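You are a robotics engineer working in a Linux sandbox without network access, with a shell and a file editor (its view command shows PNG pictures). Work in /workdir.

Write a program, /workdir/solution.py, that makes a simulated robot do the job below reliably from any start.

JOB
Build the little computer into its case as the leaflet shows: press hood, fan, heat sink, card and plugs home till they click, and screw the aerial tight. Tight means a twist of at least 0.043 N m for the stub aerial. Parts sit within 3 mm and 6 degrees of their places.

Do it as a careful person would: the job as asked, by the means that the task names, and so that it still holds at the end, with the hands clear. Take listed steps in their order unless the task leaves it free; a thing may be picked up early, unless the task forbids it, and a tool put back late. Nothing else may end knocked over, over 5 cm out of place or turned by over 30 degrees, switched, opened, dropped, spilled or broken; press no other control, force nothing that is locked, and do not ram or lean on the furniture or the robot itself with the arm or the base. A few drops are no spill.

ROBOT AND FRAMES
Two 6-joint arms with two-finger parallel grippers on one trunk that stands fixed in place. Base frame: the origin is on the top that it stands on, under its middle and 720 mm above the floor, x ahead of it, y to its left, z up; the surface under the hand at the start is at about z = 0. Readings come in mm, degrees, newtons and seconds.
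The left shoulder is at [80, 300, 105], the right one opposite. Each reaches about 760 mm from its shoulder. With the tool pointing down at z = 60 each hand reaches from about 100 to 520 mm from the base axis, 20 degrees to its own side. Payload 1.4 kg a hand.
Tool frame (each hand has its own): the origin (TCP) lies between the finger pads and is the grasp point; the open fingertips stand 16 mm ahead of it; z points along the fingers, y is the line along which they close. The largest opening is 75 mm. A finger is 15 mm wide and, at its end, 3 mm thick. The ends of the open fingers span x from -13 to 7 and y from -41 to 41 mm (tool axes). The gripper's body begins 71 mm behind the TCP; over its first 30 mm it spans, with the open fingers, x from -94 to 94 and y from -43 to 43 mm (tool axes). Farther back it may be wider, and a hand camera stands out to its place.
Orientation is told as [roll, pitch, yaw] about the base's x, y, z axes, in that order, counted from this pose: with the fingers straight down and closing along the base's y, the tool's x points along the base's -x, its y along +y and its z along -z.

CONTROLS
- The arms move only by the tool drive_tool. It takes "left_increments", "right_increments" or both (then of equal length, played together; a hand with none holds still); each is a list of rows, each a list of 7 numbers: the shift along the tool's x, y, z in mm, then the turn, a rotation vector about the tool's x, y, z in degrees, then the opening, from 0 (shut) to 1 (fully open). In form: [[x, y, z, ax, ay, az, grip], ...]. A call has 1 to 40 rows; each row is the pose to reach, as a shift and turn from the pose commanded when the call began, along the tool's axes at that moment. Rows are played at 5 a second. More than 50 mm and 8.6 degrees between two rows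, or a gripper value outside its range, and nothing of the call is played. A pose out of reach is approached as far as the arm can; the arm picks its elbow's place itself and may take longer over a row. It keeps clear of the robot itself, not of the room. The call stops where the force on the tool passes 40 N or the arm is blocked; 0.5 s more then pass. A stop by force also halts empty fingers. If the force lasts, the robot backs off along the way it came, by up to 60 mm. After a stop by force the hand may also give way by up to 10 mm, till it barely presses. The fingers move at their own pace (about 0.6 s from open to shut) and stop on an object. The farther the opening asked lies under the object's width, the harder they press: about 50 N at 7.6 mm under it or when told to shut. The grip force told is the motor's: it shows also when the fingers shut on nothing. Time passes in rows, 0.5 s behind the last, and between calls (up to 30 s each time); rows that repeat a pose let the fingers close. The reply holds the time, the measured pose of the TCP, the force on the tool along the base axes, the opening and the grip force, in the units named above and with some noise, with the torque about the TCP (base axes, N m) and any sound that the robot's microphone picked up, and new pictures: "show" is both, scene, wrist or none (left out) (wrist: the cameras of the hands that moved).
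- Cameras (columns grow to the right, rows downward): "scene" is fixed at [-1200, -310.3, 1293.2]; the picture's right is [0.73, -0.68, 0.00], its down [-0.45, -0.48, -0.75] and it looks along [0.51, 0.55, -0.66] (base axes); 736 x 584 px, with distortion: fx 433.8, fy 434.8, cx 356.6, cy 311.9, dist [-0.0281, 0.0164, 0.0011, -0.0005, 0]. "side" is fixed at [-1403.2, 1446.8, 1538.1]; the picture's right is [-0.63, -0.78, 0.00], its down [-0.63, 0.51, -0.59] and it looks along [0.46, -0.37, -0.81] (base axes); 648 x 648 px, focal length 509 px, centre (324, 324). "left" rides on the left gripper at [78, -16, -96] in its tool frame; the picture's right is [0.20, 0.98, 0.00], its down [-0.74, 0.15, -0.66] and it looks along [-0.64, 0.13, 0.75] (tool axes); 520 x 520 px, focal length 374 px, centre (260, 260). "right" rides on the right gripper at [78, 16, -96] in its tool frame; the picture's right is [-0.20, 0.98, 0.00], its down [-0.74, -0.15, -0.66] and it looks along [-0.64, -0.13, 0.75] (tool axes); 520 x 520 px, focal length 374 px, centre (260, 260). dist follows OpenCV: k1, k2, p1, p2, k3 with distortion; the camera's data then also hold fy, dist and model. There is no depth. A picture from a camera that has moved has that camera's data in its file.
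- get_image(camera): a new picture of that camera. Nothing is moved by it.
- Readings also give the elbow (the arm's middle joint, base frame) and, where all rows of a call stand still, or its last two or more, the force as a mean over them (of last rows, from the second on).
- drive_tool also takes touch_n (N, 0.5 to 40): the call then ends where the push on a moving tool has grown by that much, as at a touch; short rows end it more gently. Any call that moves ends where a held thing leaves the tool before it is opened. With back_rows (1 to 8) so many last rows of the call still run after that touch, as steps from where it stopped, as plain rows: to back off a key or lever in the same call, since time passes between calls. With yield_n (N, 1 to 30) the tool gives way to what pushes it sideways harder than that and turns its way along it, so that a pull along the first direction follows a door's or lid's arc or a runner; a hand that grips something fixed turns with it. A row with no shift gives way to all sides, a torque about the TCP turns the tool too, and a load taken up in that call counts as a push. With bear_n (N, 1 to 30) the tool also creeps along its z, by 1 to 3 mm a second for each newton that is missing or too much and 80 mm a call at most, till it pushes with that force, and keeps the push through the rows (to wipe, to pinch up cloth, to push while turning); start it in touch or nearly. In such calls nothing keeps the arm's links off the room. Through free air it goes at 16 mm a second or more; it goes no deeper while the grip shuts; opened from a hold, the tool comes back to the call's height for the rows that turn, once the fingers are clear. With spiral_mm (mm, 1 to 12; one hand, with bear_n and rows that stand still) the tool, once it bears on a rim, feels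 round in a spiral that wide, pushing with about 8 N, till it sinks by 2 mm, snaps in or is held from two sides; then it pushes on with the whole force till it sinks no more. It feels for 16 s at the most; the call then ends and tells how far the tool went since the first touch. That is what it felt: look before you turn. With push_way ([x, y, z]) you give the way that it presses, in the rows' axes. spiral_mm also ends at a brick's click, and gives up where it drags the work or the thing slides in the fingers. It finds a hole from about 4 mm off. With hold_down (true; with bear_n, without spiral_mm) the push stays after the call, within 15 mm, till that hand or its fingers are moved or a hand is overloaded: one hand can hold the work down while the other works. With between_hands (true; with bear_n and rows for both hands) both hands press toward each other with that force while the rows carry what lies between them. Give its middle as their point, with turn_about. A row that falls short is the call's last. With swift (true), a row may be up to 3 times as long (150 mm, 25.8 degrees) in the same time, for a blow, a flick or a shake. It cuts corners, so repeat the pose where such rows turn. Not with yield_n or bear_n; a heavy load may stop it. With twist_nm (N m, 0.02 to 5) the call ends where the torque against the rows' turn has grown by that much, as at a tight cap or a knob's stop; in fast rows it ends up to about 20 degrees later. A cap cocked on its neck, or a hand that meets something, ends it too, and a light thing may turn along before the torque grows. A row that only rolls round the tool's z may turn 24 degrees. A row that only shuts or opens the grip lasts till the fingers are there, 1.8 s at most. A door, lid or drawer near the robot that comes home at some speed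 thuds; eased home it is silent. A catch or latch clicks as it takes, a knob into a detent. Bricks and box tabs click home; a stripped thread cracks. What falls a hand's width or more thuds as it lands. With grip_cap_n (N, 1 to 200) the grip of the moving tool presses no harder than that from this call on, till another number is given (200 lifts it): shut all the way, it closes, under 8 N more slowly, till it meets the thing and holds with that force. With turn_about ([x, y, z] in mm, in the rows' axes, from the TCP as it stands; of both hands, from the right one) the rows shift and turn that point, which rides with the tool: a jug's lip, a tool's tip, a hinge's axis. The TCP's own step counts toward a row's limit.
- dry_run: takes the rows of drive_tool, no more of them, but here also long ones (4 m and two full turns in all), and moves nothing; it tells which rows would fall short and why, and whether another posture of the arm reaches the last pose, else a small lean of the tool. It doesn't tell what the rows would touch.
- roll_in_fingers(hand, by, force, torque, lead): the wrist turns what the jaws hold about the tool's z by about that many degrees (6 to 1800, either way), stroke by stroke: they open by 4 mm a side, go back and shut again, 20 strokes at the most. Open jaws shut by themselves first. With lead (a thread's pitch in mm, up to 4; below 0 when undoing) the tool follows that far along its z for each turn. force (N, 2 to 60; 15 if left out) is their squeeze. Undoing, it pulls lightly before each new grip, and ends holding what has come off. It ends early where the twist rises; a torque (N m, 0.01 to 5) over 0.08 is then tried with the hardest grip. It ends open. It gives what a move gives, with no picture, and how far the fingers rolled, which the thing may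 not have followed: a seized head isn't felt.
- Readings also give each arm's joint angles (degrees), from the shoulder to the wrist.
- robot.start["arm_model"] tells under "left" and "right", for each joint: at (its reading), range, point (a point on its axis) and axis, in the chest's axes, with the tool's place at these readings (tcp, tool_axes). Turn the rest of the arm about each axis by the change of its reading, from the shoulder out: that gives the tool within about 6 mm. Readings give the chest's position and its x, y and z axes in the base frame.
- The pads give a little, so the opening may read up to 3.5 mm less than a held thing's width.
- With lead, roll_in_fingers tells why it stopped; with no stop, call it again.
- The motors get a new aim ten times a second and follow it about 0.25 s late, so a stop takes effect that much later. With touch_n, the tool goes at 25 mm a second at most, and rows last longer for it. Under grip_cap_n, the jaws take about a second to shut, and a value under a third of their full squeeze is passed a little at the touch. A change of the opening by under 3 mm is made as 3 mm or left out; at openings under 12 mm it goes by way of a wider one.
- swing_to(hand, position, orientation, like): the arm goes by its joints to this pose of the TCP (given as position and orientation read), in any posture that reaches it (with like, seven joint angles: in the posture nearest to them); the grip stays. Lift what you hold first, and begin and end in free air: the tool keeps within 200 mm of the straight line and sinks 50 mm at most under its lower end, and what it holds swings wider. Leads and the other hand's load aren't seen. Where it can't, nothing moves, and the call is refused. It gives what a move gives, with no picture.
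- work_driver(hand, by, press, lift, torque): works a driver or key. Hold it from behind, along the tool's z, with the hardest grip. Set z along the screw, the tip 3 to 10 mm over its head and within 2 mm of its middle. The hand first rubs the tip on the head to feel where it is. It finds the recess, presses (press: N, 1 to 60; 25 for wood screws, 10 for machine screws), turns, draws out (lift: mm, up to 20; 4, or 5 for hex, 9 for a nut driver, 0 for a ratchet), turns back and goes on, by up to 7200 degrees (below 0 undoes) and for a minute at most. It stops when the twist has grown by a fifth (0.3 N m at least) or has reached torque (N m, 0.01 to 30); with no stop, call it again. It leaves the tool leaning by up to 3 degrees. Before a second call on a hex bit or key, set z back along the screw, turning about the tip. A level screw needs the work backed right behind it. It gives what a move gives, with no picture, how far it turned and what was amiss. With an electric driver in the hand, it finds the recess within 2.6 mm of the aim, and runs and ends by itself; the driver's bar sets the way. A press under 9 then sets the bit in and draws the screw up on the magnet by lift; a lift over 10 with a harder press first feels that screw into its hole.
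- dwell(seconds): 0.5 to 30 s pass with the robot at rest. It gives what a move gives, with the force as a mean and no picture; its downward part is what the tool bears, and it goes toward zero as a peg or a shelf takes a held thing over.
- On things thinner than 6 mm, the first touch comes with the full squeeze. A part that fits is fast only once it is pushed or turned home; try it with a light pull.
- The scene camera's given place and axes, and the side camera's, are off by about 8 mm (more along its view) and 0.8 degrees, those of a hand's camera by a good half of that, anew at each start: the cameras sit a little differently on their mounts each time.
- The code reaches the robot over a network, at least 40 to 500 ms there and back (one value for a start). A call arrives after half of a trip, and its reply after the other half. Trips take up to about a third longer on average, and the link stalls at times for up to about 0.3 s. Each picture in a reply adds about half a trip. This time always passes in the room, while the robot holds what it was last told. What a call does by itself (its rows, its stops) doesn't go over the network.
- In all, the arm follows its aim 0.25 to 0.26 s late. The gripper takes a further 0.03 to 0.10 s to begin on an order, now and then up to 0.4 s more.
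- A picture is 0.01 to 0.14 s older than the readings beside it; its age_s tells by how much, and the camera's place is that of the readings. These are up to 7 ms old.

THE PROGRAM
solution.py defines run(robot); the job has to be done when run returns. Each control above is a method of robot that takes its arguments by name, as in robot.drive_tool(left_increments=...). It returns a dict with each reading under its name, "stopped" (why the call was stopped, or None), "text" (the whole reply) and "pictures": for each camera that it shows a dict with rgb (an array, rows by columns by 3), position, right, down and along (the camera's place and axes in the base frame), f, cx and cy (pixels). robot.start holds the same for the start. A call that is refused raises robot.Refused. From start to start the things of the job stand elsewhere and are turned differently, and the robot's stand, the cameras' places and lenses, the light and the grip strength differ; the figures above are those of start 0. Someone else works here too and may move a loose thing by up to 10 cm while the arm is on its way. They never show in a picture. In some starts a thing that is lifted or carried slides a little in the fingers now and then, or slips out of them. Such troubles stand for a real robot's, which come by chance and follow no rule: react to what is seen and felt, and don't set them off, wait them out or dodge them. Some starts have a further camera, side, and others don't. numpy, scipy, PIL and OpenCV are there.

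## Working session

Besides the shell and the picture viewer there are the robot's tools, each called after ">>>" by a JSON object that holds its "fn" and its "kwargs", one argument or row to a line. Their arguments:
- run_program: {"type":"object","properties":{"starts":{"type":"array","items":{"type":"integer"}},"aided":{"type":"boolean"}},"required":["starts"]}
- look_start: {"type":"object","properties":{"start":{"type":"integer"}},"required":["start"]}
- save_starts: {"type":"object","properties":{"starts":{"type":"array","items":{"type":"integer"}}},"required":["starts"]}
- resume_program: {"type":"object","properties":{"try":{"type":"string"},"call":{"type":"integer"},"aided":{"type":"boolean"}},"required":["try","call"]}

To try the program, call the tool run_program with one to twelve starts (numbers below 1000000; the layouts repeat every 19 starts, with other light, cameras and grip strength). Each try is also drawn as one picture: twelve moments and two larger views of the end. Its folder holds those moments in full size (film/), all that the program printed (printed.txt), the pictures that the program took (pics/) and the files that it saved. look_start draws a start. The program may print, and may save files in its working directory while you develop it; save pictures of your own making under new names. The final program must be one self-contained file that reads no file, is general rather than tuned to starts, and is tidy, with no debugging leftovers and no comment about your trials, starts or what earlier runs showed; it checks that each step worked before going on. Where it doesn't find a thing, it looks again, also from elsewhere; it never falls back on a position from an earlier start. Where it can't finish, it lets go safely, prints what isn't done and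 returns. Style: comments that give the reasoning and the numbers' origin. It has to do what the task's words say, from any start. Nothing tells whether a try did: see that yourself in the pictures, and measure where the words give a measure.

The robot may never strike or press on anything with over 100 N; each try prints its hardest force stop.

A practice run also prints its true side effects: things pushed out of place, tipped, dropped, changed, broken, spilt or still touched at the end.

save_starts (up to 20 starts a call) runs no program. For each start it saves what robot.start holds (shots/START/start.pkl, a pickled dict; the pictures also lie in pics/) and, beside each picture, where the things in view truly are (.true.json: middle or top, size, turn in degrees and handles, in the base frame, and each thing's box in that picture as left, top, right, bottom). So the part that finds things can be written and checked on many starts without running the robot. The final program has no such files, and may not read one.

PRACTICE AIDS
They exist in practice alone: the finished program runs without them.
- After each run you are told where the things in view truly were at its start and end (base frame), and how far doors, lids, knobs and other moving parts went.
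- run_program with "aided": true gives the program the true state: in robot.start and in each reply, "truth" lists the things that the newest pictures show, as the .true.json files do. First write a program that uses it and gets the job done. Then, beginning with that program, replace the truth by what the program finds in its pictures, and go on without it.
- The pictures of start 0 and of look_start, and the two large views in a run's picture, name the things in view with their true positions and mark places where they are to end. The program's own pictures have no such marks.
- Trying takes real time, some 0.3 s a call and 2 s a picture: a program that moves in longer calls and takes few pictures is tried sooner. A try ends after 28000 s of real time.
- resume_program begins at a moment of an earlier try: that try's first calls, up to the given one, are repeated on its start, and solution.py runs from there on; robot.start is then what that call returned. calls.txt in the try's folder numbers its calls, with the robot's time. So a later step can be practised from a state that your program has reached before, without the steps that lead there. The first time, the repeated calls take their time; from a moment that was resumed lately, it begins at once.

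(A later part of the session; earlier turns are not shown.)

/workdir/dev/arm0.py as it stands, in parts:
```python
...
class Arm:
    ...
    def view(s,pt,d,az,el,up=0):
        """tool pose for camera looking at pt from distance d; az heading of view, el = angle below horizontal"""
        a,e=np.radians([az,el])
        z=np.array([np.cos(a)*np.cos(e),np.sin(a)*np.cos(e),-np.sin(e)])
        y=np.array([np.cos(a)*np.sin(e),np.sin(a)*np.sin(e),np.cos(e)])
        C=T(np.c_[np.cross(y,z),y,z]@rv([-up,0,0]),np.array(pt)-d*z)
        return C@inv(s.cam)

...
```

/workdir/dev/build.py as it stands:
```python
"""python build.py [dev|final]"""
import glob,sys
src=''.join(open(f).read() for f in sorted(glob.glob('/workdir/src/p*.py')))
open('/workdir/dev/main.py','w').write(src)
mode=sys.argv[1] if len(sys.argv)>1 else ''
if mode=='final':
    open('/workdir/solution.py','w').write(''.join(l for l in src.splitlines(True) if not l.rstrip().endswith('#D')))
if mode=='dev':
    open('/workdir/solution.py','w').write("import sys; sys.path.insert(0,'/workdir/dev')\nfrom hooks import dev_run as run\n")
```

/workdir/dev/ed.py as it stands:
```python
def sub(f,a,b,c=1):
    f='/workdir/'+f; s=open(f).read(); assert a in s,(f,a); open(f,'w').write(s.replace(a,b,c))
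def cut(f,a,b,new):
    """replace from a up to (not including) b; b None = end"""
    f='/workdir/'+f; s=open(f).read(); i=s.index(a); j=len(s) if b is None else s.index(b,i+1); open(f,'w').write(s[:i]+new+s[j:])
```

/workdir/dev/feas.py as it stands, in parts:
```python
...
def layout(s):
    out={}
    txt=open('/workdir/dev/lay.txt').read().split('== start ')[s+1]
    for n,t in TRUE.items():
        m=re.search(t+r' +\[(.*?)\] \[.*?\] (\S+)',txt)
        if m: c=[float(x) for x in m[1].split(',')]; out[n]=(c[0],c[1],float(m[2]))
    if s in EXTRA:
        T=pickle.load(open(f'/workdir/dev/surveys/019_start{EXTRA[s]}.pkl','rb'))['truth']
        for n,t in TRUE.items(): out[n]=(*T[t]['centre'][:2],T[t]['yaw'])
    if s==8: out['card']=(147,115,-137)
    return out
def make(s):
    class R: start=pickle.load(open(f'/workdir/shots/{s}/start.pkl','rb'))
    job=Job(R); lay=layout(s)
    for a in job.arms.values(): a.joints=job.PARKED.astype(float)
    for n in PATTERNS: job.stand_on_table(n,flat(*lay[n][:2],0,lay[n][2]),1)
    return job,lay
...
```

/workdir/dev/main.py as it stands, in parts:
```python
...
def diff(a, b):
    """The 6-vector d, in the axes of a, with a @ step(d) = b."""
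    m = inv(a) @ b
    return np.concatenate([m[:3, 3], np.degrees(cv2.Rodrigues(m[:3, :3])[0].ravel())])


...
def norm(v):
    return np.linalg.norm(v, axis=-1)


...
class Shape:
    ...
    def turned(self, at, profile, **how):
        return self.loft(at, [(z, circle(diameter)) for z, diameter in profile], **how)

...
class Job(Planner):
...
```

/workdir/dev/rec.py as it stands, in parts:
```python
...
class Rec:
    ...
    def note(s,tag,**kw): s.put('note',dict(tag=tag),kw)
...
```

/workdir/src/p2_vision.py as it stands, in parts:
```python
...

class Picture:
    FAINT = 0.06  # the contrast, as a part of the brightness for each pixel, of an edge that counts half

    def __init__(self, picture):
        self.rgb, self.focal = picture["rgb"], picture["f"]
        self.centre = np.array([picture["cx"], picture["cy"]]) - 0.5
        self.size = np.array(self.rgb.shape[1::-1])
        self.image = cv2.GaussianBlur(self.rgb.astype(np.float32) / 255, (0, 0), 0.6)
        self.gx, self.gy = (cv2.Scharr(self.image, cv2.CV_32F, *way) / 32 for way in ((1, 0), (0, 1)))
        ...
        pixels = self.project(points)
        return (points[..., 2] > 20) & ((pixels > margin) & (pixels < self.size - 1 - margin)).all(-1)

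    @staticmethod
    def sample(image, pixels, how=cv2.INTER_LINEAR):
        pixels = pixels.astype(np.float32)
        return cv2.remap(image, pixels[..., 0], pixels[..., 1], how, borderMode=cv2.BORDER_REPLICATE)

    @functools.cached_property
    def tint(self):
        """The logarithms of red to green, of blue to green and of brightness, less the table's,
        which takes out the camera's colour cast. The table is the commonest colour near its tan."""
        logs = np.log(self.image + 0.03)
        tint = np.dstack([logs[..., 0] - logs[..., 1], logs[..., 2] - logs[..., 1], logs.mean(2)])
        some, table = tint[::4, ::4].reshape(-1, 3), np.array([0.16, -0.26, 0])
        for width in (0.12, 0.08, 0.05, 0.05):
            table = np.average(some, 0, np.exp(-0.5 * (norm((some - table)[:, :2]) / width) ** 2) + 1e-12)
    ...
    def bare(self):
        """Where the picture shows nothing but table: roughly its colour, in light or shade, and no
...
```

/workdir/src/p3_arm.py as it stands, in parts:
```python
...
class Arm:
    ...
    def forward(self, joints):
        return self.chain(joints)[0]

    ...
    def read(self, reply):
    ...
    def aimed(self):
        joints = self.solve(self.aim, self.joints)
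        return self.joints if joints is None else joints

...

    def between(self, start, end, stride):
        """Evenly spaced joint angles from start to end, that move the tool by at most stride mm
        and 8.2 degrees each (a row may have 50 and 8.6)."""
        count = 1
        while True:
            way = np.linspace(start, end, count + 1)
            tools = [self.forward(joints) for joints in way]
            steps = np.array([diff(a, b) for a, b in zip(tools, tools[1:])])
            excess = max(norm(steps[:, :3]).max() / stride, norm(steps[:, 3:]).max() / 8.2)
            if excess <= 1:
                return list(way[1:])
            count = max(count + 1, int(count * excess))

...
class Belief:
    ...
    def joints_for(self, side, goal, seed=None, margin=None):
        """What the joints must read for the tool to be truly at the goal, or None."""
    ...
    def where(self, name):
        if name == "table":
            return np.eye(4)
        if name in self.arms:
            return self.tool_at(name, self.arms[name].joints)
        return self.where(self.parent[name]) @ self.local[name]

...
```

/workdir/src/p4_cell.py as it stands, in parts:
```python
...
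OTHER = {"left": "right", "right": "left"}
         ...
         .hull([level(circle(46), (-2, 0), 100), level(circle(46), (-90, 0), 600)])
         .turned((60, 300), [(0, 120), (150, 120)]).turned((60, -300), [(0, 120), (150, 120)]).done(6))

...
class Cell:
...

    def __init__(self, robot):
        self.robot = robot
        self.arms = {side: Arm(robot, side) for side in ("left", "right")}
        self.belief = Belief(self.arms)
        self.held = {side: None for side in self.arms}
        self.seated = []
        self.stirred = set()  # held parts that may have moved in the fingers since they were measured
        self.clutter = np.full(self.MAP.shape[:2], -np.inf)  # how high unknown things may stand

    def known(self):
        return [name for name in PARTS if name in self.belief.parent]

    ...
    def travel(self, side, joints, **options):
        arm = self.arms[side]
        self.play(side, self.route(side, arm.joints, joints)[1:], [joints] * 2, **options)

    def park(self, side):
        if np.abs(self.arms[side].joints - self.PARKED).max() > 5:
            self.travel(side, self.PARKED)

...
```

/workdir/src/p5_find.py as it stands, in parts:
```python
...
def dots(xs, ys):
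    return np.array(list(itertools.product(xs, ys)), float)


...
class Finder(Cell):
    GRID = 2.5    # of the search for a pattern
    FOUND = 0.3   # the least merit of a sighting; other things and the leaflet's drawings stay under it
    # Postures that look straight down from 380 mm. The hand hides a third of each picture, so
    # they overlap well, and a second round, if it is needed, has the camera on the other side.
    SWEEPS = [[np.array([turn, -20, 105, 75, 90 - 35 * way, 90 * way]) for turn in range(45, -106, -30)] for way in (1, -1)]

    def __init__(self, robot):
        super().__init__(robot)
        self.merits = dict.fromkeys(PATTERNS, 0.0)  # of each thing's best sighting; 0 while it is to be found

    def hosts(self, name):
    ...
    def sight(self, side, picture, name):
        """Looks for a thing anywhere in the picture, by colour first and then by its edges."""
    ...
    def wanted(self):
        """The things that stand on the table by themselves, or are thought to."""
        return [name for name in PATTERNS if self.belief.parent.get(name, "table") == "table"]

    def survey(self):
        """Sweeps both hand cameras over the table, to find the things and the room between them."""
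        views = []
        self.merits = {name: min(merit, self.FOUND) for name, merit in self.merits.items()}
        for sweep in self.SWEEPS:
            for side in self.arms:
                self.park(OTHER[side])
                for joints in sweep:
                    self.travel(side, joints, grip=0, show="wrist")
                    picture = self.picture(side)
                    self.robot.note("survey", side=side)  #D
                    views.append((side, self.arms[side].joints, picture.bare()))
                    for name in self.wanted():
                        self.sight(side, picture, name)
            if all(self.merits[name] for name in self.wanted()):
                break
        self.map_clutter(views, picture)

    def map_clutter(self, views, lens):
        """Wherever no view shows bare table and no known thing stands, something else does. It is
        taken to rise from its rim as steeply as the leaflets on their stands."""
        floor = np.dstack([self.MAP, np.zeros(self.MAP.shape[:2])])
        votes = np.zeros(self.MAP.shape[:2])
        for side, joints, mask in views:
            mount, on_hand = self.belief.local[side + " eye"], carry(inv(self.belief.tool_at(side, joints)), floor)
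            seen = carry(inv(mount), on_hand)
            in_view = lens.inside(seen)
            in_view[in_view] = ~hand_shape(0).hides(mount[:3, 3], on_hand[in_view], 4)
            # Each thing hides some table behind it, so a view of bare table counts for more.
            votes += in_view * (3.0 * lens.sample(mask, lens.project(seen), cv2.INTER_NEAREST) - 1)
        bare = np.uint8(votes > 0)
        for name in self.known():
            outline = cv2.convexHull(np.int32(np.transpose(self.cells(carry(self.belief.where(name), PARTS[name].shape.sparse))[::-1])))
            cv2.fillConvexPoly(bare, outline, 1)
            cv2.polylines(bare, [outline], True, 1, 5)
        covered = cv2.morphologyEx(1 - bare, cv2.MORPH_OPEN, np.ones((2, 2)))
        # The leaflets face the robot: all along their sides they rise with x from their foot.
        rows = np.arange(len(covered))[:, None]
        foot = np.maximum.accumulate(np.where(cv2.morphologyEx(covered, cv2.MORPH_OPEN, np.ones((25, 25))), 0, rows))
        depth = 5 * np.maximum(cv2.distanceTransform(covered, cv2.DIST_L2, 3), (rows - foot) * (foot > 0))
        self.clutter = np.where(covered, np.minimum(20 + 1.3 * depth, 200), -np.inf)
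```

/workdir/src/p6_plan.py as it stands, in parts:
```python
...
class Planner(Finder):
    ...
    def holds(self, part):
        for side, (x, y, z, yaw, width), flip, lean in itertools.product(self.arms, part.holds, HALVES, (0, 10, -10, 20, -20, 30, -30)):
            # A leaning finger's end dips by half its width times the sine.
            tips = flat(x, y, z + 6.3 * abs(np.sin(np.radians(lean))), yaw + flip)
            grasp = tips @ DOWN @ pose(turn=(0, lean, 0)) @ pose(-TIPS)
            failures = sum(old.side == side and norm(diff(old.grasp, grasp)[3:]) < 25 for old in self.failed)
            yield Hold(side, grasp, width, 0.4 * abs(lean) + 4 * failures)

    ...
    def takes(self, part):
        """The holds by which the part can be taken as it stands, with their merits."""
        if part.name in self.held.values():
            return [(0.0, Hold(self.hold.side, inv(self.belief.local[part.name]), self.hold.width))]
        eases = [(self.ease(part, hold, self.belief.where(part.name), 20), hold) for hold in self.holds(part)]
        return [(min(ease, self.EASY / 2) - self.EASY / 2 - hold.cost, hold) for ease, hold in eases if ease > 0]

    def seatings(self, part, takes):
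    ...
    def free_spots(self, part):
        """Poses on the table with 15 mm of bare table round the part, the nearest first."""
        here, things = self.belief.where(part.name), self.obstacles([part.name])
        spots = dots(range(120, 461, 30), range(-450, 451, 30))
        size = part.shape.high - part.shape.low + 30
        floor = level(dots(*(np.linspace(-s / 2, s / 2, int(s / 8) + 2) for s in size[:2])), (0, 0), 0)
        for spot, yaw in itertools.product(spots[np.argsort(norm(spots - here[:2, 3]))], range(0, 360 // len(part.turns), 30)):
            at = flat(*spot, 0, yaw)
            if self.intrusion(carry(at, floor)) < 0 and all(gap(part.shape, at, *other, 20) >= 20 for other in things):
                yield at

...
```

```bash
cd /workdir/dev; cat > _e.py <<'E'
from ed import *
sub('src/p4_cell.py','.turned((60, 300), [(0, 120), (150, 120)]).turned((60, -300), [(0, 120), (150, 120)])','.turned((60, 300), [(0, 70), (100, 70)]).turned((60, -300), [(0, 70), (100, 70)])')
sub('src/p3_arm.py','''    def between(self''','''    def would_fit(self, joints):
        """Asks whether the arm, folded to these angles from above, stays clear of itself."""
        above = np.array([joints[0], 0, 100, *joints[3:]])
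        way = np.r_[np.linspace(self.aimed(), above, 7)[1:], np.linspace(above, joints, 5)[1:]]
        rows = [diff(self.aim, self.forward(q)).tolist() + [self.grip] for q in way]
        return "robot's body" not in self.robot.dry_run(**{self.side + "_increments": rows})["text"]

    def between(self''')
f='src/p6_plan.py'
sub(f,'''        eases = [(self.ease(part, hold, self.belief.where(part.name), 20), hold) for hold in self.holds(part)]
        return [(min(ease, self.EASY / 2) - self.EASY / 2 - hold.cost, hold) for ease, hold in eases if ease > 0]
''','''        at, takes = self.belief.where(part.name), []
        for hold in self.holds(part):
            ease = self.ease(part, hold, at, 20)
            if ease > 0:
                # With the elbow folded over 130 degrees, the hand camera comes near the upper arm.
                # The arm itself knows best how near; a fold of 2 degrees more is the margin.
                joints = self.belief.joints_for(hold.side, at @ hold.grasp)
                if joints[2] < 130 or self.arms[hold.side].would_fit(joints + (0, -1.5, 2, 0, 0, 0)):
                    takes.append((min(ease, self.EASY / 2) - self.EASY / 2 - hold.cost, hold))
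        return takes
''')
sub(f,'''        spots = dots(range(120, 461, 30), range(-450, 451, 30))
''','''        # Only between the other things is there sure to be table; a wall has its colour too.
        ys = [self.belief.where(name)[1, 3] for name in self.known()]
        spots = dots(range(120, 461, 30), np.arange(min(ys) - 30, max(ys) + 31, 30))
        spots = spots[norm(np.abs(spots) - (60, 300)) > 170]
''')
f='src/p5_find.py'
cut(f,'    # Postures that look straight','    def __init__','''    # Postures that look down from about 380 mm. The hand hides a third of each picture, so they
    # overlap well; a second round looks from elsewhere. A wall may stand beside the table, so they
    # keep within 150 mm of the shoulder's side, and the outer ones serve only work that lies out there.
    ROUNDS = ([(45, -20, 105, 75, 50, 90), (22, -20, 105, 75, 50, 100), (0, -20, 105, 82, 50, 90), (-15, -20, 105, 82, 70, 90),
               (-15, -30, 112, 82, 70, 110), (60, -20, 105, 82, 130, -110), (30, -30, 112, 82, 110, -110)],
              [(30, -20, 105, 75, 50, 110), (0, -20, 105, 75, 50, 110), (-15, -20, 105, 75, 70, 110),
               (75, -20, 105, 82, 130, -90), (45, -20, 105, 82, 130, -90), (15, -20, 105, 82, 115, -90)])
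    OUTER = [(turn, -20, 105, 75, 55, 90) for turn in (-45, -75, -105)]

''')
cut(f,'    def survey(self)','    def map_clutter','''    def sweep(self, side, postures):
        """Looks for the things from each posture; returns what map_clutter needs of each view."""
        views = []
        self.park(OTHER[side])
        for joints in np.array(postures, float):
            self.travel(side, joints, grip=0, show="wrist")
            picture = self.picture(side)
            self.robot.note("survey", side=side)  #D
            views.append((side, self.arms[side].joints, picture, picture.bare()))
            for name in self.wanted():
                self.sight(side, picture, name)
            picture.forget()
        return views

    def survey(self):
        """Sweeps both hand cameras over the table, to find the things and the room between them."""
        views = []
        self.merits = {name: min(merit, self.FOUND) for name, merit in self.merits.items()}
        for postures in self.ROUNDS:
            views += self.sweep("left", postures) + self.sweep("right", postures)
            aside = self.belief.where("base")[1, 3] if self.merits["base"] else 0
            if abs(aside) > 200:
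                views += self.sweep("left" if aside > 0 else "right", self.OUTER)
            if all(self.merits[name] for name in self.wanted()):
                break
        self.map_clutter(views)

''')
sub(f,'''picture, picture.bare()))''','''Lens(self.arms[side].reply["pictures"][side]), picture.bare()))''')
sub(f,'            picture.forget()\n','')
sub(f,'def map_clutter(self, views, lens)','def map_clutter(self, views)')
sub(f,'for side, joints, mask in views','for side, joints, lens, mask in views')
f='src/p2_vision.py'
s=open('/workdir/'+f).read()
a=s.index('class Picture:'); b=s.index('    @functools.cached_property')
s=s[:a]+'''class Lens:
    def __init__(self, picture):
        self.focal, self.size = picture["f"], np.array(picture["rgb"].shape[1::-1])
        self.centre = np.array([picture["cx"], picture["cy"]]) - 0.5

    def project(self, points):
        return self.focal * points[..., :2] / points[..., 2:] + self.centre

    def inside(self, points, margin=3):
        pixels = self.project(points)
        return (points[..., 2] > 20) & ((pixels > margin) & (pixels < self.size - 1 - margin)).all(-1)

    @staticmethod
    def sample(image, pixels, how=cv2.INTER_LINEAR):
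        pixels = pixels.astype(np.float32)
        return cv2.remap(image, pixels[..., 0], pixels[..., 1], how, borderMode=cv2.BORDER_REPLICATE)


class Picture(Lens):
    FAINT = 0.06  # the contrast, as a part of the brightness for each pixel, of an edge that counts half

    def __init__(self, picture):
        super().__init__(picture)
        self.rgb = picture["rgb"]  #D
        self.image = cv2.GaussianBlur(picture["rgb"].astype(np.float32) / 255, (0, 0), 0.6)
        self.gx, self.gy = (cv2.Scharr(self.image, cv2.CV_32F, *way) / 32 for way in ((1, 0), (0, 1)))
        self.light = self.image.mean(2) + 0.08
        self.maps, self.colours = None, {}

'''+s[b:]
open('/workdir/'+f,'w').write(s)
sub('dev/feas.py',"    job=Job(R); lay","    Arm.would_fit=lambda s,q: q[2]<145\n    job=Job(R); lay")
E
python _e.py; python build.py dev; python feas.py
```

```text
 0 base(347.0, 18.0, -91.0)  boar:r6T[120.   112.04] boar:r10 heat:l6 card:l11 hood:l10 fan:l7 aeri:r8 screw r80 rece:r-5 stic:r4 8
 1 base(288.0, -62.0, -103.0)  boar:r1 heat:l6 card:r11 hood:l12T[330.    70.86] hood:r12 fan:r7 aeri:r12 screw r160 rece:r3 stic:r5 13
 2 base(305.0, 17.0, -1.0)  boar:l9 heat:r6 card:r7 hood:l12 fan:r4 aeri:r7 screw l160 rece:l2 stic:l6 9
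 3 base(328.0, -59.0, 72.0)  boar:r10 heat:l-2 card:r11 hood:l12T[270.    90.67] hood:r12 fan:r7 aeri:r9 screw r160 rece:r9 stic:r6 17
 4 base(152.0, -57.0, 107.0)  boar:l10 heat:l6 card:l11 hood:l12 fan:l7 aeri:r12 screw r160 rece:r11 stic:r12 9
 5 base(301.0, -321.0, 83.0)  boar:r10 heat:r6 card:r8 hood:r8 fan:r6 aeri:r12 screw r160 rece:r11 stic:r12 9
 6 base(288.0, 92.0, 6.0)  boar:l10 heat:l6 card:l11 hood:l12 fan:l7 aeri:r4 screw l160 rece:l-4 stic:r4 10
 7 base(276.0, 92.0, -173.0)  boar:r6 heat:l6 card:l11 hood:l12T[330. 234.] hood:l12 fan:r2 aeri:r8 screw l160 rece:r2 stic:l4 9
 8 base(187.0, 14.0, 170.0)  boar:l10 heat:l6 card:l11 hood:l12 fan:l7 aeri:r12 screw r160 rece:r11 stic:r8 9
 9 base(180.0, 9.0, -42.0)  boar:l10 heat:r-3 card:r11 hood:l12 fan:l7 aeri:r12 screw r160 rece:r-5 stic:l6 9
10 base(251.0, 11.0, 171.0)  boar:l9 heat:l6 card:r7 hood:l12 fan:l7 aeri:r12 screw r160 rece:r9 stic:r6 8
11 base(335.0, -60.0, -104.0)  boar:l10T[210. 146.] boar:r10 heat:r6 card:r11 hood:l7 fan:r7 aeri:r12 screw r160 rece:r-4 stic:r4 9
12 base(183.0, 33.0, 178.0)  boar:r6 heat:l6 card:r1 hood:l12 fan:l7 aeri:r12 screw r160 rece:r10 stic:r6 8
13 base(260.0, 138.0, -93.0)  boar:r9 heat:r0 card:l4 hood:l12 fan:l7 aeri:l12 screw l160 rece:r4 stic:l4 10
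14 base(268.0, 28.0, 98.0)  boar:l10 heat:l6 card:l11 hood:l12 fan:l7 aeri:r8 screw l160 rece:r4 stic:r6 7
15 base(338.0, -267.0, -100.0)  boar:r9 heat:r6 card:r11 hood:r12 fan:r7 aeri:r12 screw r160 rece:r-5 stic:r4 7
16 base(309.0, 2.0, -72.0)  boar:l10 heat:l6 card:r10 hood:l12T[210. 105.] hood:r12 fan:r7 aeri:r8 screw r160 rece:r-5 stic:l7 26
17 base(319.0, 64.0, -94.0)  boar:l10 heat:l6 card:l11 hood:l12T[450.   308.99] hood:l12 fan:l7 aeri:r6 screw l160 rece:r-2 stic:r4 6
18 base(258.0, -10.0, -174.0)  boar:l9 heat:r6 card:r11 hood:l6 fan:r7 aeri:r12 screw r160 rece:r11 stic:r9 6
```

>>> {"fn": "run_program", "kwargs": {
  "starts": [60,62,69,70,73,57],
  "aided": true
}}

```text
start 60: the program ran to its end; ended at 123 s after 60 calls; force stops 0; side effects: none; picture: runs/021_start60/film.png
truly, at the start (base frame, mm): case base middle [328.0, -59.0, 12.0], turned 72.0 degrees; computer board middle [212.0, 98.0, 9.0], turned 114.0 degrees; heat sink middle [133.0, -240.0, 9.0], turned 24.0 degrees; servo card middle [255.0, -199.0, 13.0], turned -174.0 degrees; case hood middle [377.0, 143.0, 22.0], turned -61.0 degrees; cooling fan middle [182.0, -151.0, 8.0], turned -61.0 degrees; stub aerial middle [321.0, -328.0, 58.0], turned -86.0 degrees; trackball receiver middle [281.0, -329.0, 37.0], turned -86.0 degrees; memory stick middle [277.0, -273.0, 41.0], turned -86.0 degrees; wrist rest middle [307.0, 330.0, 12.0], turned 0.0 degrees; plug holder middle [299.0, -300.0, 11.0], turned -86.0 degrees; key cap middle [347.0, 420.0, 8.0], turned -90.0 degrees; trackball ball middle [331.0, -426.0, 25.0], turned 39.0 degrees; small dish middle [331.0, -426.0, 11.0], turned -63.0 degrees; leaflet middle [552.0, -179.0, 118.0], turned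 -87.0 degrees; small dish middle [232.0, 245.0, 11.0], turned -90.0 degrees
truly, at the end (base frame, mm): case base middle [328.0, -59.0, 12.0], turned 72.0 degrees; computer board middle [327.0, -60.0, 25.0], turned 72.0 degrees; heat sink middle [133.0, -240.0, 9.0], turned 24.0 degrees; servo card middle [255.0, -199.0, 13.0], turned -174.0 degrees; case hood middle [377.0, 143.0, 22.0], turned -61.0 degrees; cooling fan middle [182.0, -151.0, 8.0], turned -61.0 degrees; stub aerial middle [321.0, -328.0, 58.0], turned -86.0 degrees; trackball receiver middle [281.0, -329.0, 37.0], turned -86.0 degrees; memory stick middle [277.0, -273.0, 41.0], turned -86.0 degrees; wrist rest middle [307.0, 330.0, 12.0], turned 0.0 degrees; plug holder middle [299.0, -300.0, 11.0], turned -86.0 degrees; trackball ball middle [331.0, -426.0, 25.0], turned 39.0 degrees; key switch middle [287.0, 435.0, 11.0], turned -90.0 degrees; small dish middle [331.0, -426.0, 11.0], turned -63.0 degrees; switch board middle [222.0, 445.0, 7.0], turned -90.0 degrees; key cap middle [347.0, 420.0, 8.0], turned -90.0 degrees
plans r10.0 l-3.7 l-7.7 l-11.7 l-15.7 l-19.7 l-23.7 | retry | wide | Trouble with the heat sink: no free way for the left arm. Trouble with the heat sink: no free way for the left arm. Trouble with the heat sink: no free way for the left arm. Trouble with the heat sink: no free way for the left arm. Trouble with the heat sink: no free way for the left arm. Trouble with the heat sink: no free way for the left arm. Giving up: the heat sink has failed six times. Not done: the heat sink is not in its place; the card is not in its place; the hood is not in its place; the fan is not in its place; the aerial is no

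start 62: the program ran to its end; ended at 661 s after 272 calls; force stops 0; side effects: none; picture: runs/021_start62/film.png
truly, at the start (base frame, mm): case base middle [301.0, -321.0, 12.0], turned 83.0 degrees; computer board middle [354.0, -171.0, 9.0], turned 49.0 degrees; heat sink middle [132.0, -152.0, 9.0], turned 59.0 degrees; servo card middle [144.0, -402.0, 13.0], turned 165.0 degrees; case hood middle [444.0, -30.0, 22.0], turned 84.0 degrees; cooling fan middle [203.0, -253.0, 8.0], turned 54.0 degrees; stub aerial middle [207.0, -561.0, 58.0], turned -76.0 degrees; trackball receiver middle [168.0, -568.0, 37.0], turned -76.0 degrees; memory stick middle [154.0, -514.0, 41.0], turned -76.0 degrees; resin ball middle [427.0, 235.0, 33.0], turned -90.0 degrees; ball rest middle [427.0, 235.0, 6.0], turned -90.0 degrees; key cap middle [347.0, 235.0, 8.0], turned -90.0 degrees; trackball base middle [311.0, 380.0, 36.0], turned -90.0 degrees; key switch middle [287.0, 240.0, 11.0], turned -90.0 degrees; leaflet middle [549.0, -361.0, 118.0], turned -88.0 degrees; key cap middle [347.0, 170.0, 8.0], turned -90.0 degrees
truly, at the end (base frame, mm): case base middle [301.0, -321.0, 12.0], turned 83.0 degrees; computer board middle [301.0, -320.0, 25.0], turned 83.0 degrees; servo card middle [280.0, -332.0, 31.0], turned 83.0 degrees; case hood middle [301.0, -321.0, 32.0], turned 83.0 degrees; cooling fan middle [307.0, -340.0, 56.0], turned 83.0 degrees; stub aerial middle [286.0, -292.0, 71.0], turned 82.0 degrees; trackball receiver middle [304.0, -298.0, 45.0], turned -97.0 degrees; memory stick middle [321.0, -301.0, 49.0], turned -96.0 degrees; trackball base middle [311.0, 380.0, 36.0], turned -90.0 degrees; key switch middle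 [287.0, 240.0, 11.0], turned -90.0 degrees; key cap middle [347.0, 235.0, 8.0], turned -90.0 degrees; wheel sensor middle [285.0, 525.0, 27.0], turned -90.0 degrees; wheel sensor middle [229.0, 525.0, 27.0], turned -90.0 degrees; switch board middle [222.0, 195.0, 7.0], turned -90.0 degrees; key switch middle [287.0, 185.0, 11.0], turned -90.0 degrees; resin ball middle [427.0, 235.0, 33.0], turned -90.0 degrees
plans r9.0 r8.1 r6.3 r2.8 r8.0 r4.0 r3.9 r12.0 r10.7 r11.9 | retry | wide | Trouble with the board: the fingers do not get round the board. Trouble with the hood: the fingers do not get round the hood. Done: all parts are in, and the aerial is tight.

start 69: the program ran to its end; ended at 107 s after 54 calls; force stops 0; side effects: none; picture: runs/021_start69/film.png
truly, at the start (base frame, mm): case base middle [183.0, 33.0, 12.0], turned 178.0 degrees; computer board middle [34.0, 153.0, 9.0], turned 120.0 degrees; heat sink middle [334.0, 50.0, 9.0], turned -85.0 degrees; servo card middle [149.0, -291.0, 13.0], turned 51.0 degrees; case hood middle [326.0, 154.0, 22.0], turned -93.0 degrees; cooling fan middle [128.0, -94.0, 8.0], turned 126.0 degrees; stub aerial middle [291.0, -216.0, 58.0], turned -95.0 degrees; trackball receiver middle [251.0, -210.0, 37.0], turned -95.0 degrees; memory stick middle [256.0, -155.0, 41.0], turned -95.0 degrees; plug holder middle [273.0, -184.0, 11.0], turned -95.0 degrees; trackball ball middle [219.0, -317.0, 25.0], turned -13.0 degrees; small dish middle [219.0, -317.0, 11.0], turned -115.0 degrees; wrist rest middle [257.0, 430.0, 12.0], turned 0.0 degrees; leaflet middle [512.0, -95.0, 118.0], turned -86.0 degrees; small dish middle [182.0, 345.0, 11.0], turned -90.0 degrees; key cap middle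 [297.0, 520.0, 8.0], turned -90.0 degrees
truly, at the end (base frame, mm): case base middle [183.0, 33.0, 12.0], turned 178.0 degrees; computer board middle [34.0, 153.0, 9.0], turned 120.0 degrees; heat sink middle [334.0, 50.0, 9.0], turned -85.0 degrees; servo card middle [149.0, -291.0, 13.0], turned 51.0 degrees; case hood middle [326.0, 154.0, 22.0], turned -93.0 degrees; cooling fan middle [128.0, -94.0, 8.0], turned 126.0 degrees; stub aerial middle [291.0, -216.0, 58.0], turned -95.0 degrees; memory stick middle [256.0, -155.0, 41.0], turned -95.0 degrees; trackball ball middle [219.0, -317.0, 25.0], turned -13.0 degrees; small dish middle [182.0, 345.0, 11.0], turned -90.0 degrees; wrist rest middle [257.0, 430.0, 12.0], turned 0.0 degrees; small dish middle [219.0, -317.0, 11.0], turned -115.0 degrees; key cap middle [297.0, 520.0, 8.0], turned -90.0 degrees; plug holder middle [273.0, -184.0, 11.0], turned -95.0 degrees; key switch middle [237.0, 535.0, 11.0], turned -90.0 degrees; switch board middle [172.0, 545.0, 7.0], turned -90.0 degrees
plans r5.6 l3.9 r7.2T r1.6 | retry | wide | Trouble with the board: the right arm was stopped: out of reach. Trouble with the board: the left arm was stopped: out of reach. Trouble with the board: the right arm was stopped: out of reach. Trouble with the board: the right arm was stopped: out of reach. Trouble with the board: the right arm was stopped: out of reach. Trouble with the board: the right arm was stopped: out of reach. Giving up: the board has failed six times. While clearing the hands: the right arm was stopped: out of reach. Not done: the board is not in its place; the heat sink is not in its place; the card is not in its place; the hood is not in its place; the fan is not

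start 70: the program ran to its end; ended at 510 s after 234 calls; force stops 0; side effects: none; picture: runs/021_start70/film.png
truly, at the start (base frame, mm): case base middle [260.0, 138.0, 12.0], turned -93.0 degrees; computer board middle [104.0, 124.0, 9.0], turned 127.0 degrees; servo card middle [146.0, 258.0, 13.0], turned -12.0 degrees; case hood middle [408.0, 375.0, 22.0], turned 112.0 degrees; cooling fan middle [294.0, -1.0, 8.0], turned -7.0 degrees; stub aerial middle [235.0, -94.0, 58.0], turned -88.0 degrees; trackball receiver middle [195.0, -94.0, 37.0], turned -88.0 degrees; memory stick middle [193.0, -38.0, 41.0], turned -88.0 degrees; trackball ball middle [317.0, -227.0, 25.0], turned 45.0 degrees; small dish middle [317.0, -227.0, 11.0], turned -57.0 degrees; leaflet middle [473.0, 64.0, 118.0], turned -89.0 degrees; small dish middle [182.0, 445.0, 11.0], turned -90.0 degrees; wrist rest middle [257.0, 530.0, 12.0], turned 0.0 degrees; plug holder middle [214.0, -65.0, 11.0], turned -88.0 degrees; key cap middle [297.0, 620.0, 8.0], turned -90.0 degrees; resin ball middle [377.0, 685.0, 33.0], turned -90.0 degrees
truly, at the end (base frame, mm): case base middle [260.0, 138.0, 12.0], turned -93.0 degrees; computer board middle [260.0, 137.0, 25.0], turned -93.0 degrees; case hood middle [260.0, 138.0, 32.0], turned -93.0 degrees; cooling fan middle [253.0, 156.0, 56.0], turned -3.0 degrees; stub aerial middle [235.0, -94.0, 58.0], turned -88.0 degrees; trackball receiver middle [195.0, -94.0, 37.0], turned -88.0 degrees; memory stick middle [193.0, -38.0, 41.0], turned -88.0 degrees; trackball ball middle [317.0, -227.0, 25.0], turned 45.0 degrees; small dish middle [182.0, 445.0, 11.0], turned -90.0 degrees; small dish middle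 [317.0, -227.0, 11.0], turned -57.0 degrees; wrist rest middle [257.0, 530.0, 12.0], turned 0.0 degrees; key cap middle [297.0, 620.0, 8.0], turned -90.0 degrees; plug holder middle [214.0, -65.0, 11.0], turned -88.0 degrees; switch board middle [172.0, 645.0, 7.0], turned -90.0 degrees; key cap middle [297.0, 685.0, 8.0], turned -90.0 degrees; leaflet middle [473.0, 64.0, 118.0], turned -89.0 degrees
plans l6.9 r0.1 l4.8 l-5.2 l9.9 l7.0 l11.8 l11.0 l9.0 l8.0 l8.0 l8.0 | retry | wide | Trouble with the card: the left arm was stopped: out of reach. Trouble with the aerial: the fingers do not get round the aerial. Trouble with the aerial: the fingers do not get round the aerial. Trouble with the aerial: the fingers do not get round the aerial. Trouble with the aerial: the fingers do not get round the aerial. Trouble with the aerial: the fingers do not get round the aerial. Trouble with the aerial: the fingers do not get round the aerial. Giving up: the aerial has failed six times. Not done: the aerial is not in its place; the receiver is not in its place; the stick is not in its place; the aerial is not tight.

start 73: the program ran to its end; ended at 462 s after 213 calls; force stops 0; side effects: none; picture: runs/021_start73/film.png
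truly, at the start (base frame, mm): case base middle [309.0, 2.0, 12.0], turned -72.0 degrees; computer board middle [190.0, 149.0, 9.0], turned 154.0 degrees; heat sink middle [429.0, 179.0, 9.0], turned -139.0 degrees; servo card middle [304.0, -116.0, 13.0], turned 37.0 degrees; case hood middle [396.0, 311.0, 22.0], turned -173.0 degrees; cooling fan middle [388.0, -255.0, 8.0], turned 163.0 degrees; stub aerial middle [267.0, -200.0, 58.0], turned -90.0 degrees; trackball receiver middle [227.0, -197.0, 37.0], turned -90.0 degrees; memory stick middle [227.0, -141.0, 41.0], turned -90.0 degrees; wrist rest middle [307.0, 430.0, 12.0], turned 0.0 degrees; small dish middle [232.0, 345.0, 11.0], turned -90.0 degrees; plug holder middle [247.0, -170.0, 11.0], turned -90.0 degrees; trackball ball middle [177.0, -280.0, 25.0], turned 9.0 degrees; small dish middle [177.0, -280.0, 11.0], turned -93.0 degrees; key cap middle [347.0, 520.0, 8.0], turned -90.0 degrees; leaflet middle [575.0, -88.0, 118.0], turned -86.0 degrees
truly, at the end (base frame, mm): case base middle [309.0, 3.0, 12.0], turned -72.0 degrees; computer board middle [309.0, 2.0, 25.0], turned -72.0 degrees; heat sink middle [296.0, 17.0, 27.0], turned 109.0 degrees; servo card middle [323.0, 22.0, 30.0], turned 109.0 degrees; case hood middle [309.0, 3.0, 32.0], turned -71.0 degrees; cooling fan middle [296.0, 17.0, 56.0], turned 108.0 degrees; stub aerial middle [335.0, -17.0, 74.0], turned -161.0 degrees; trackball receiver middle [226.0, -198.0, 37.0], turned -91.0 degrees; memory stick middle [227.0, -142.0, 41.0], turned -91.0 degrees; small dish middle [232.0, 345.0, 11.0], turned -90.0 degrees; trackball ball middle [177.0, -280.0, 25.0], turned 9.0 degrees; wrist rest middle [307.0, 430.0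, 12.0], turned 0.0 degrees; small dish middle [177.0, -280.0, 11.0], turned -93.0 degrees; plug holder middle [247.0, -170.0, 11.0], turned -91.0 degrees; key cap middle [347.0, 520.0, 8.0], turned -90.0 degrees; switch board middle [222.0, 545.0, 7.0], turned -90.0 degrees
plans l10.0 l6.3 r10.8 l12.0T r12.0 r6.1 r8.0 | retry | wide base | Trouble with the aerial: the fingers do not get round the aerial. Trouble with the aerial: the fingers do not get round the aerial. Trouble with the aerial: the fingers do not get round the aerial. Trouble with the aerial: the fingers do not get round the aerial. Trouble with the aerial: the fingers do not get round the aerial. Trouble with the aerial: the fingers do not get round the aerial. Giving up: the aerial has failed six times. Not done: the receiver is not in its place; the stick is not in its place; the aerial is not tight.

start 57: the program ran to its end; ended at 408 s after 160 calls; force stops 0; side effects: none; picture: runs/021_start57/film.png
truly, at the start (base frame, mm): case base middle [347.0, 18.0, 12.0], turned -91.0 degrees; computer board middle [77.0, 140.0, 9.0], turned 129.0 degrees; heat sink middle [415.0, 247.0, 9.0], turned -121.0 degrees; servo card middle [214.0, 29.0, 13.0], turned 20.0 degrees; case hood middle [297.0, 203.0, 22.0], turned 93.0 degrees; cooling fan middle [159.0, -54.0, 8.0], turned -70.0 degrees; stub aerial middle [311.0, -218.0, 58.0], turned -99.0 degrees; trackball receiver middle [272.0, -209.0, 37.0], turned -99.0 degrees; memory stick middle [281.0, -154.0, 41.0], turned -99.0 degrees; wrist rest middle [307.0, 430.0, 12.0], turned 0.0 degrees; plug holder middle [296.0, -185.0, 11.0], turned -99.0 degrees; small dish middle [232.0, 345.0, 11.0], turned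 -90.0 degrees; small dish middle [221.0, -330.0, 11.0], turned -92.0 degrees; leaflet middle [533.0, -109.0, 118.0], turned -90.0 degrees; key cap middle [347.0, 520.0, 8.0], turned -90.0 degrees; resin ball middle [427.0, 585.0, 33.0], turned -90.0 degrees
truly, at the end (base frame, mm): case base middle [347.0, 18.0, 12.0], turned -91.0 degrees; computer board middle [346.0, 18.0, 25.0], turned -90.0 degrees; heat sink middle [339.0, 36.0, 27.0], turned 90.0 degrees; servo card middle [365.0, 32.0, 31.0], turned -90.0 degrees; case hood middle [347.0, 18.0, 32.0], turned -91.0 degrees; cooling fan middle [339.0, 36.0, 56.0], turned -90.0 degrees; stub aerial middle [364.0, -8.0, 74.0], turned -152.0 degrees; trackball receiver middle [272.0, -209.0, 37.0], turned -99.0 degrees; memory stick middle [281.0, -154.0, 41.0], turned -99.0 degrees; trackball ball middle [221.0, -330.0, 25.0], turned 10.0 degrees; small dish middle [221.0, -330.0, 11.0], turned -92.0 degrees; small dish middle [232.0, 345.0, 11.0], turned -90.0 degrees; wrist rest middle [307.0, 430.0, 12.0], turned 0.0 degrees; plug holder middle [296.0, -185.0, 11.0], turned -99.0 degrees; key switch middle [287.0, 535.0, 11.0], turned -90.0 degrees; key cap middle [347.0, 520.0, 8.0], turned -90.0 degrees
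plans r9.5T l6.9 l6.3 l10.8 l12.0 l7.0 r8.0 | retry | wide | Trouble with the board: the right arm was stopped: out of reach. Trouble with the aerial: the left arm was stopped: out of reach. Trouble with the aerial: the left arm was stopped: out of reach. Trouble with the aerial: the left arm was stopped: out of reach. Trouble with the aerial: the left arm was stopped: out of reach. Trouble with the aerial: the left arm was stopped: out of reach. Trouble with the aerial: the left arm was stopped: out of reach. Giving up: the aerial has failed six times. Not done: the receiver is not in its place; the stick is not in its place; the aerial is not tight.
```

```bash
cd /workdir/runs; f(){ grep -v '^   see\|^   sight' 021_start$1/verbose.txt; }; echo == 62; f 62 | sed -n 2,26p | cut -c1-170; echo == 69; f 69 | grep -v "hover\|STATE" | head -16 | cut -c1-330; echo == 70; f 70 | grep -A3 "PLAN card" | cut -c1-300;  f 70 | grep -A14 "PLAN aerial" | head -15| cut -c1-170; echo == 73; f 73 | grep -A12 "aeri_done" | cut -c1-170; echo == 57; f 57 | grep -B1 "Trouble" | head -6 | cut -c1-330; f 57 | grep -A6 "aeri_done" | cut -c1-170
```

```text
== 62
PLAN board right 25.7 0.0 base 9.0
  hover [  2.16   6.65 -59.51  -0.5    0.15   0.69] [ 0.85  0.27  0.04 -0.24  0.26  0.27]
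  hover [ 1.71  0.52 -0.55  0.17  0.13 -0.04] [ 0.21 -0.51  0.47 -0.01  0.19  0.1 ]
  hover [-0.46  0.49  0.64  0.04 -0.14 -0.02] [ 0.1  -0.1   0.22 -0.31  0.01  0.05]
  down [-0.71 -0.3  -4.8  -0.1   0.13  0.12] [-0.09 -0.03 -1.05  1.35 -0.09  0.01] [2.0, 0.6, 6.7]
  hover [-0.83 -0.45 -2.94 -0.41  0.9   0.13] [-0.07  0.96 -0.44  0.41 -0.01 -0.07]
  down [ 0.85 -0.02 -4.75 -0.2   0.48  0.3 ] [ 0.01  0.13 -1.09  1.6   0.02  0.11] [4.3, 1.1, 4.3]
  hover [ 2.05  0.36 -1.96 -0.54  1.37  0.34] [-0.05  0.84  0.07  0.2   0.05 -0.05]
  hover [-1.24 -1.16 -0.37  0.03 -0.13 -0.15] [ 0.    0.23 -0.38 -0.01 -0.04 -0.27]
  down [ 1.41 -0.54 -4.61 -0.13 -0.06 -0.03] [-0.13 -0.52 -0.26  0.85 -0.06 -0.04] [1.4, 0.5, 5.5]
  hover [ 2.99 -0.06 -1.78 -0.53  0.78  0.02] [-0.13  0.72  0.22  0.11 -0.06 -0.03]
  hover [-0.51 -0.24 -0.1   0.12 -0.04  0.09] [ 0.12  0.05 -0.07 -0.1   0.07  0.14]
  down [ 1.25 -0.13 -4.58 -0.    0.17  0.24] [-0.08 -0.36 -0.48  1.04 -0.03  0.02] [1.5, 0.7, 4.8]
  hover [ 3.05  0.54 -2.45 -0.42  1.07  0.27] [-0.03  0.69  0.11  0.25 -0.07 -0.03]
  hover [ 0.55 -0.05 -1.31  0.13 -0.19 -0.01] [ 0.02 -0.34  0.28 -0.07  0.1  -0.01]
  down [ 2.23 -0.06 -4.48 -0.03  0.05  0.27] [-0.1  -0.64 -0.06  0.77 -0.03  0.1 ] [0.6, 0.7, 5.7]
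Trouble with the board: the fingers do not get round the board.
PLAN board right 16 0.0 base 8.1
  hover [  1.56   3.26 -56.57   0.71   0.53  -1.37] [-0.17  0.43 -0.27 -0.07 -0.04 -0.23]
  hover [-1.08 -0.03 -3.03 -0.54 -0.34  0.46] [-0.04 -0.63  0.25 -0.24 -0.1   0.12]
  hover [ 0.02  0.32 -0.43  0.12 -0.11  0.02] [ 0.13  0.08 -0.22  0.21  0.17  0.08]
  down [-0.84  1.   -0.48 -0.15 -0.16  0.15] [-0.15 -0.04 -0.14  0.02 -0.15 -0.05] [-0.4, -0.4, 2.1]
  lifted 15.1 [-0.01  0.73 -0.21  0.25  0.06  0.38] [-0.01  0.79  0.09  0.22  0.   -0.04]
STATE 43 boar_picked t 131.3 cpu 20.1
  offset board [ 2.74 -1.13 61.53  1.11  0.17 -0.12] [] [-0.14  0.66 -0.47  0.09  0.21 -0.06] [3.6, 0.9, 0.4] 135.0
== 69
   [18 dry_run t=None] None ["left hand would fall short: row 10 (row 10: the arm would meet the robot's body; short by 10.0 mm and 1.0 degrees; no clear posture reaches the last pose from here; it does with the tool turned by [25.0, 16.0, 1.0] degrees about the base axes)"]
   [19 dry_run t=None] None ["left hand would fall short: row 10 (row 10: the arm would meet the robot's body; short by 4.0 mm and 1.0 degrees; no clear posture reaches the last pose from here; it does with the tool turned by [13.0, 8.0, 1.0] degrees about the base axes)"]
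   [20 dry_run t=None] None ['every row is in reach']
   [21 dry_run t=None] None ["left hand would fall short: row 6, 7, 8, 9, 10 (row 6: the arm would meet the robot's body; short by 110.0 mm and 24.0 degrees; no clear posture reaches the last pose from here; it does with the tool turned by [16.0, -25.0, 0.0] degrees about the base axes)"]
   [22 dry_run t=None] None ["left hand would fall short: row 5, 6, 7, 8, 9, 10 (row 5: the arm would meet the robot's body; short by 4.0 mm and 1.0 degrees; no clear posture reaches the last pose from here; it does with the tool turned by [14.0, -4.0, 4.0] degrees about the base axes)"]
   [23 dry_run t=None] None ["left hand would fall short: row 5, 6, 7, 8, 9, 10 (row 5: the arm would meet the robot's body; short by 16.0 mm and 4.0 degrees; another posture of the arm reaches the last pose)"]
PLAN board right 16 4.0 base 5.6
   [24 drive_tool t=64.1] None ['right hand out of reach, approached as far as the arm can: row 17 (row 17: the arm would meet the other arm; short by 43.0 mm and 6.0 degrees)']
Trouble with the board: the right arm was stopped: out of reach.
   [26 dry_run t=None] None ['left hand would fall short: row 5, 6, 7, 8, 9, 10 (row 5: the arm would meet the other arm; short by 75.0 mm and 10.0 degrees; no clear posture reaches the last pose from here)']
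   [27 dry_run t=None] None ['left hand would fall short: row 5, 6, 7, 8, 9, 10 (row 5: the arm would meet the other arm; short by 57.0 mm and 9.0 degrees; no clear posture reaches the last pose from here)']
   [28 dry_run t=None] None ['left hand would fall short: row 4, 5, 6, 7, 8, 9, 10 (row 4: the arm would meet the other arm; short by 10.0 mm and 2.0 degrees; no clear posture reaches the last pose from here)']
   [29 dry_run t=None] None ['left hand would fall short: row 4, 5, 6, 7, 8, 9, 10 (row 4: the arm would meet the other arm; short by 84.0 mm and 22.0 degrees; no clear posture reaches the last pose from here)']
   [30 dry_run t=None] None ['left hand would fall short: row 4, 5, 6, 7, 8, 9, 10 (row 4: the arm would meet the other arm; short by 91.0 mm and 24.0 degrees; no clear posture reaches the last pose from here; it does with the tool turned by [16.0, -26.0, 1.0] degrees about the base axes)']
   [31 dry_run t=None] None ['left hand would fall short: row 4, 5, 6, 7, 8, 9, 10 (row 4: the arm would meet the other arm; short by 94.0 mm and 26.0 degrees; no clear posture reaches the last pose from here; it does with the tool turned by [-2.0, -14.0, -5.0] degrees about the base axes)']
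PLAN board left 25.7 4.0 base 3.9
== 70
PLAN card left 4.7 4.0 board 4.8
  hover [  2.78  -0.92 -55.08  -0.    -1.12   0.41] [ 0.71 -0.37 -0.65  0.55 -0.82  0.54]
   [66 drive_tool t=157.9] None ["left hand out of reach, approached as far as the arm can: row 3 (row 3: the arm would meet the robot's body; short by 8.0 mm and 2.0 degrees)"]
Trouble with the card: the left arm was stopped: out of reach.
--
PLAN card left 4.7 16.0 board -5.2
  hover [ 27.83   1.02 -47.2    0.96 -10.18  -0.01] [-0.61  0.56 -0.19  1.15 -0.51 -0.52]
  hover [ 2.14 -1.45  2.52  0.27  0.97 -0.36] [ 0.12  0.53  0.35 -0.08 -0.36  0.35]
  hover [ 0.46 -0.93  0.13  0.1   0.05 -0.  ] [ 0.16 -0.06  0.1   0.04 -0.18  0.13]
PLAN aerial left 10.8 0.0 board 11.8
  hover [  0.9    0.25 -17.9   -4.25   1.03  -0.28] [ 0.19 -0.15  0.62 -0.6   0.15 -0.2 ]
  hover [ 1.24  5.85 -2.35 -1.42  0.42 -0.15] [ 0.06  0.03 -0.44  0.56 -0.04  0.29]
  hover [ 1.34  2.84  0.09 -0.89  0.26 -0.14] [-0.06 -0.16  0.34 -0.13 -0.03  0.09]
  hover [ 1.35  4.52 -2.16 -1.3   0.33  0.04] [-0.01 -0.19 -0.12  0.09 -0.06 -0.08]
  hover [ 1.2   4.33 -0.89 -1.09  0.24 -0.07] [-0.01 -0.03 -0.13  0.06 -0.09  0.05]
  hover [ 1.63  4.63 -1.46 -1.19  0.44 -0.06] [-0.02 -0.05 -0.18 -0.08  0.07  0.04]
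  hover [-0.15  2.88  0.5  -0.7   0.33  0.06] [ 0.16 -0.19  0.48 -0.01  0.15  0.12]
  hover [ 1.96  4.09  0.43 -0.98  0.23 -0.13] [-0.11  0.05  0.04 -0.03 -0.08  0.02]
  hover [ 1.55  5.23 -1.21 -1.2   0.32 -0.05] [-0.02  0.16 -0.45  0.15 -0.04  0.  ]
  hover [ 1.34  3.76 -0.88 -0.99  0.35 -0.05] [ 0.   -0.11  0.02 -0.03  0.02  0.05]
Trouble with the aerial: the fingers do not get round the aerial.
   [133 dry_run t=None] None ['right hand would fall short: row 8, 9, 10 (row 8: the arm would meet the other arm; short by 52.0 mm and 6.0 degrees; another posture of th
   [134 dry_run t=None] None ['right hand would fall short: row 6, 7, 8, 9, 10 (row 6: the arm would meet the other arm; short by 65.0 mm and 16.0 degrees; no clear postu
   [135 dry_run t=None] None ['right hand would fall short: row 4, 5, 6, 7, 8, 9, 10 (row 4: the arm would meet the other arm; short by 47.0 mm and 18.0 degrees; no clear
== 73
STATE 145 aeri_done t 317.1 cpu 53.7
  hover [ 6.57 -5.25 -9.43  2.39  1.36  1.26] [ 0.01  0.61 -0.4   0.16 -0.51  0.57]
  hover [ 0.8  -2.09 -0.63  0.79  0.61 -0.34] [-0.01 -0.16 -0.11 -0.1   0.2  -0.36]
  hover [ 0.08 -1.38  0.38  0.51  0.45  0.11] [ 0.06 -0.24  0.32  0.4   0.18  0.14]
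  down [-3.33 -0.58  1.9  -0.11 -0.36  0.01] [-0.06  0.3   0.15 -0.37 -0.51  0.05] [0.3, 0.8, 1.0]
  hover [-2.13 -2.64 -0.17  1.09  0.06  0.18] [ 0.    0.39  0.2  -0.47  0.1  -0.11]
  hover [ 1.99 -3.33 -2.22  1.34  0.61  0.37] [-0.01 -0.34  0.17  0.16  0.17  0.28]
  hover [ 0.82 -4.68 -0.9   1.19  0.23 -0.12] [-0.03 -0.07  0.06 -0.1   0.01 -0.03]
  hover [ 0.81 -4.36 -0.77  1.05  0.09 -0.  ] [-0.02  0.06 -0.19  0.18 -0.28 -0.01]
  hover [ 0.65 -3.3  -0.06  0.78  0.21 -0.03] [ 0.03 -0.05  0.13 -0.02 -0.02  0.06]
  hover [ 1.79 -2.65 -0.69  0.8   0.39  0.  ] [-0.03 -0.17  0.16 -0.01  0.16 -0.05]
  hover [ 2.02 -4.97  1.39  0.81 -0.07 -0.02] [-0.18  0.49 -0.39  0.03 -0.24 -0.16]
Trouble with the aerial: the fingers do not get round the aerial.
== 57
   [24 drive_tool t=75.3] None ["right hand out of reach, approached as far as the arm can: row 2 (row 2: the arm would meet the robot's body; short by 11.0 mm and 1.0 degrees)"]
Trouble with the board: the right arm was stopped: out of reach.
--
   [150 drive_tool t=388.8] None ['left hand out of reach, approached as far as the arm can: row 1 (row 1: joint 4 at its end (1 is at the shoulder); short by 11.0 mm and 1.0 degrees)']
Trouble with the aerial: the left arm was stopped: out of reach.
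   [151 drive_tool t=390.4] None ['left hand out of reach, approached as far as the arm can: row 1 (row 1: joint 4 at its end (1 is at the shoulder); short by 7.0 mm and 1.0 degrees)']
STATE 145 aeri_done t 374.5 cpu 43.1
  hover [  0.81 -12.36 -20.89   6.54   0.3    1.25] [ 0.42  1.34 -2.8  -1.02 -0.73 -0.27]
  hover [ -4.41 -11.08  -0.94   3.24  -0.12  -0.38] [-0.37 -0.83  1.19 -1.88  0.08 -0.22]
  hover [ -0.86 -11.07  -0.76   3.25   0.13  -0.14] [-0.12 -0.84  1.3  -1.95 -0.03  0.02]
   [150 drive_tool t=388.8] None ['left hand out of reach, approached as far as the arm can: row 1 (row 1: joint 4 at its end (1 is at the shoulder); short by 11.0 mm and
Trouble with the aerial: the left arm was stopped: out of reach.
   [151 drive_tool t=390.4] None ['left hand out of reach, approached as far as the arm can: row 1 (row 1: joint 4 at its end (1 is at the shoulder); short by 7.0 mm and 
```

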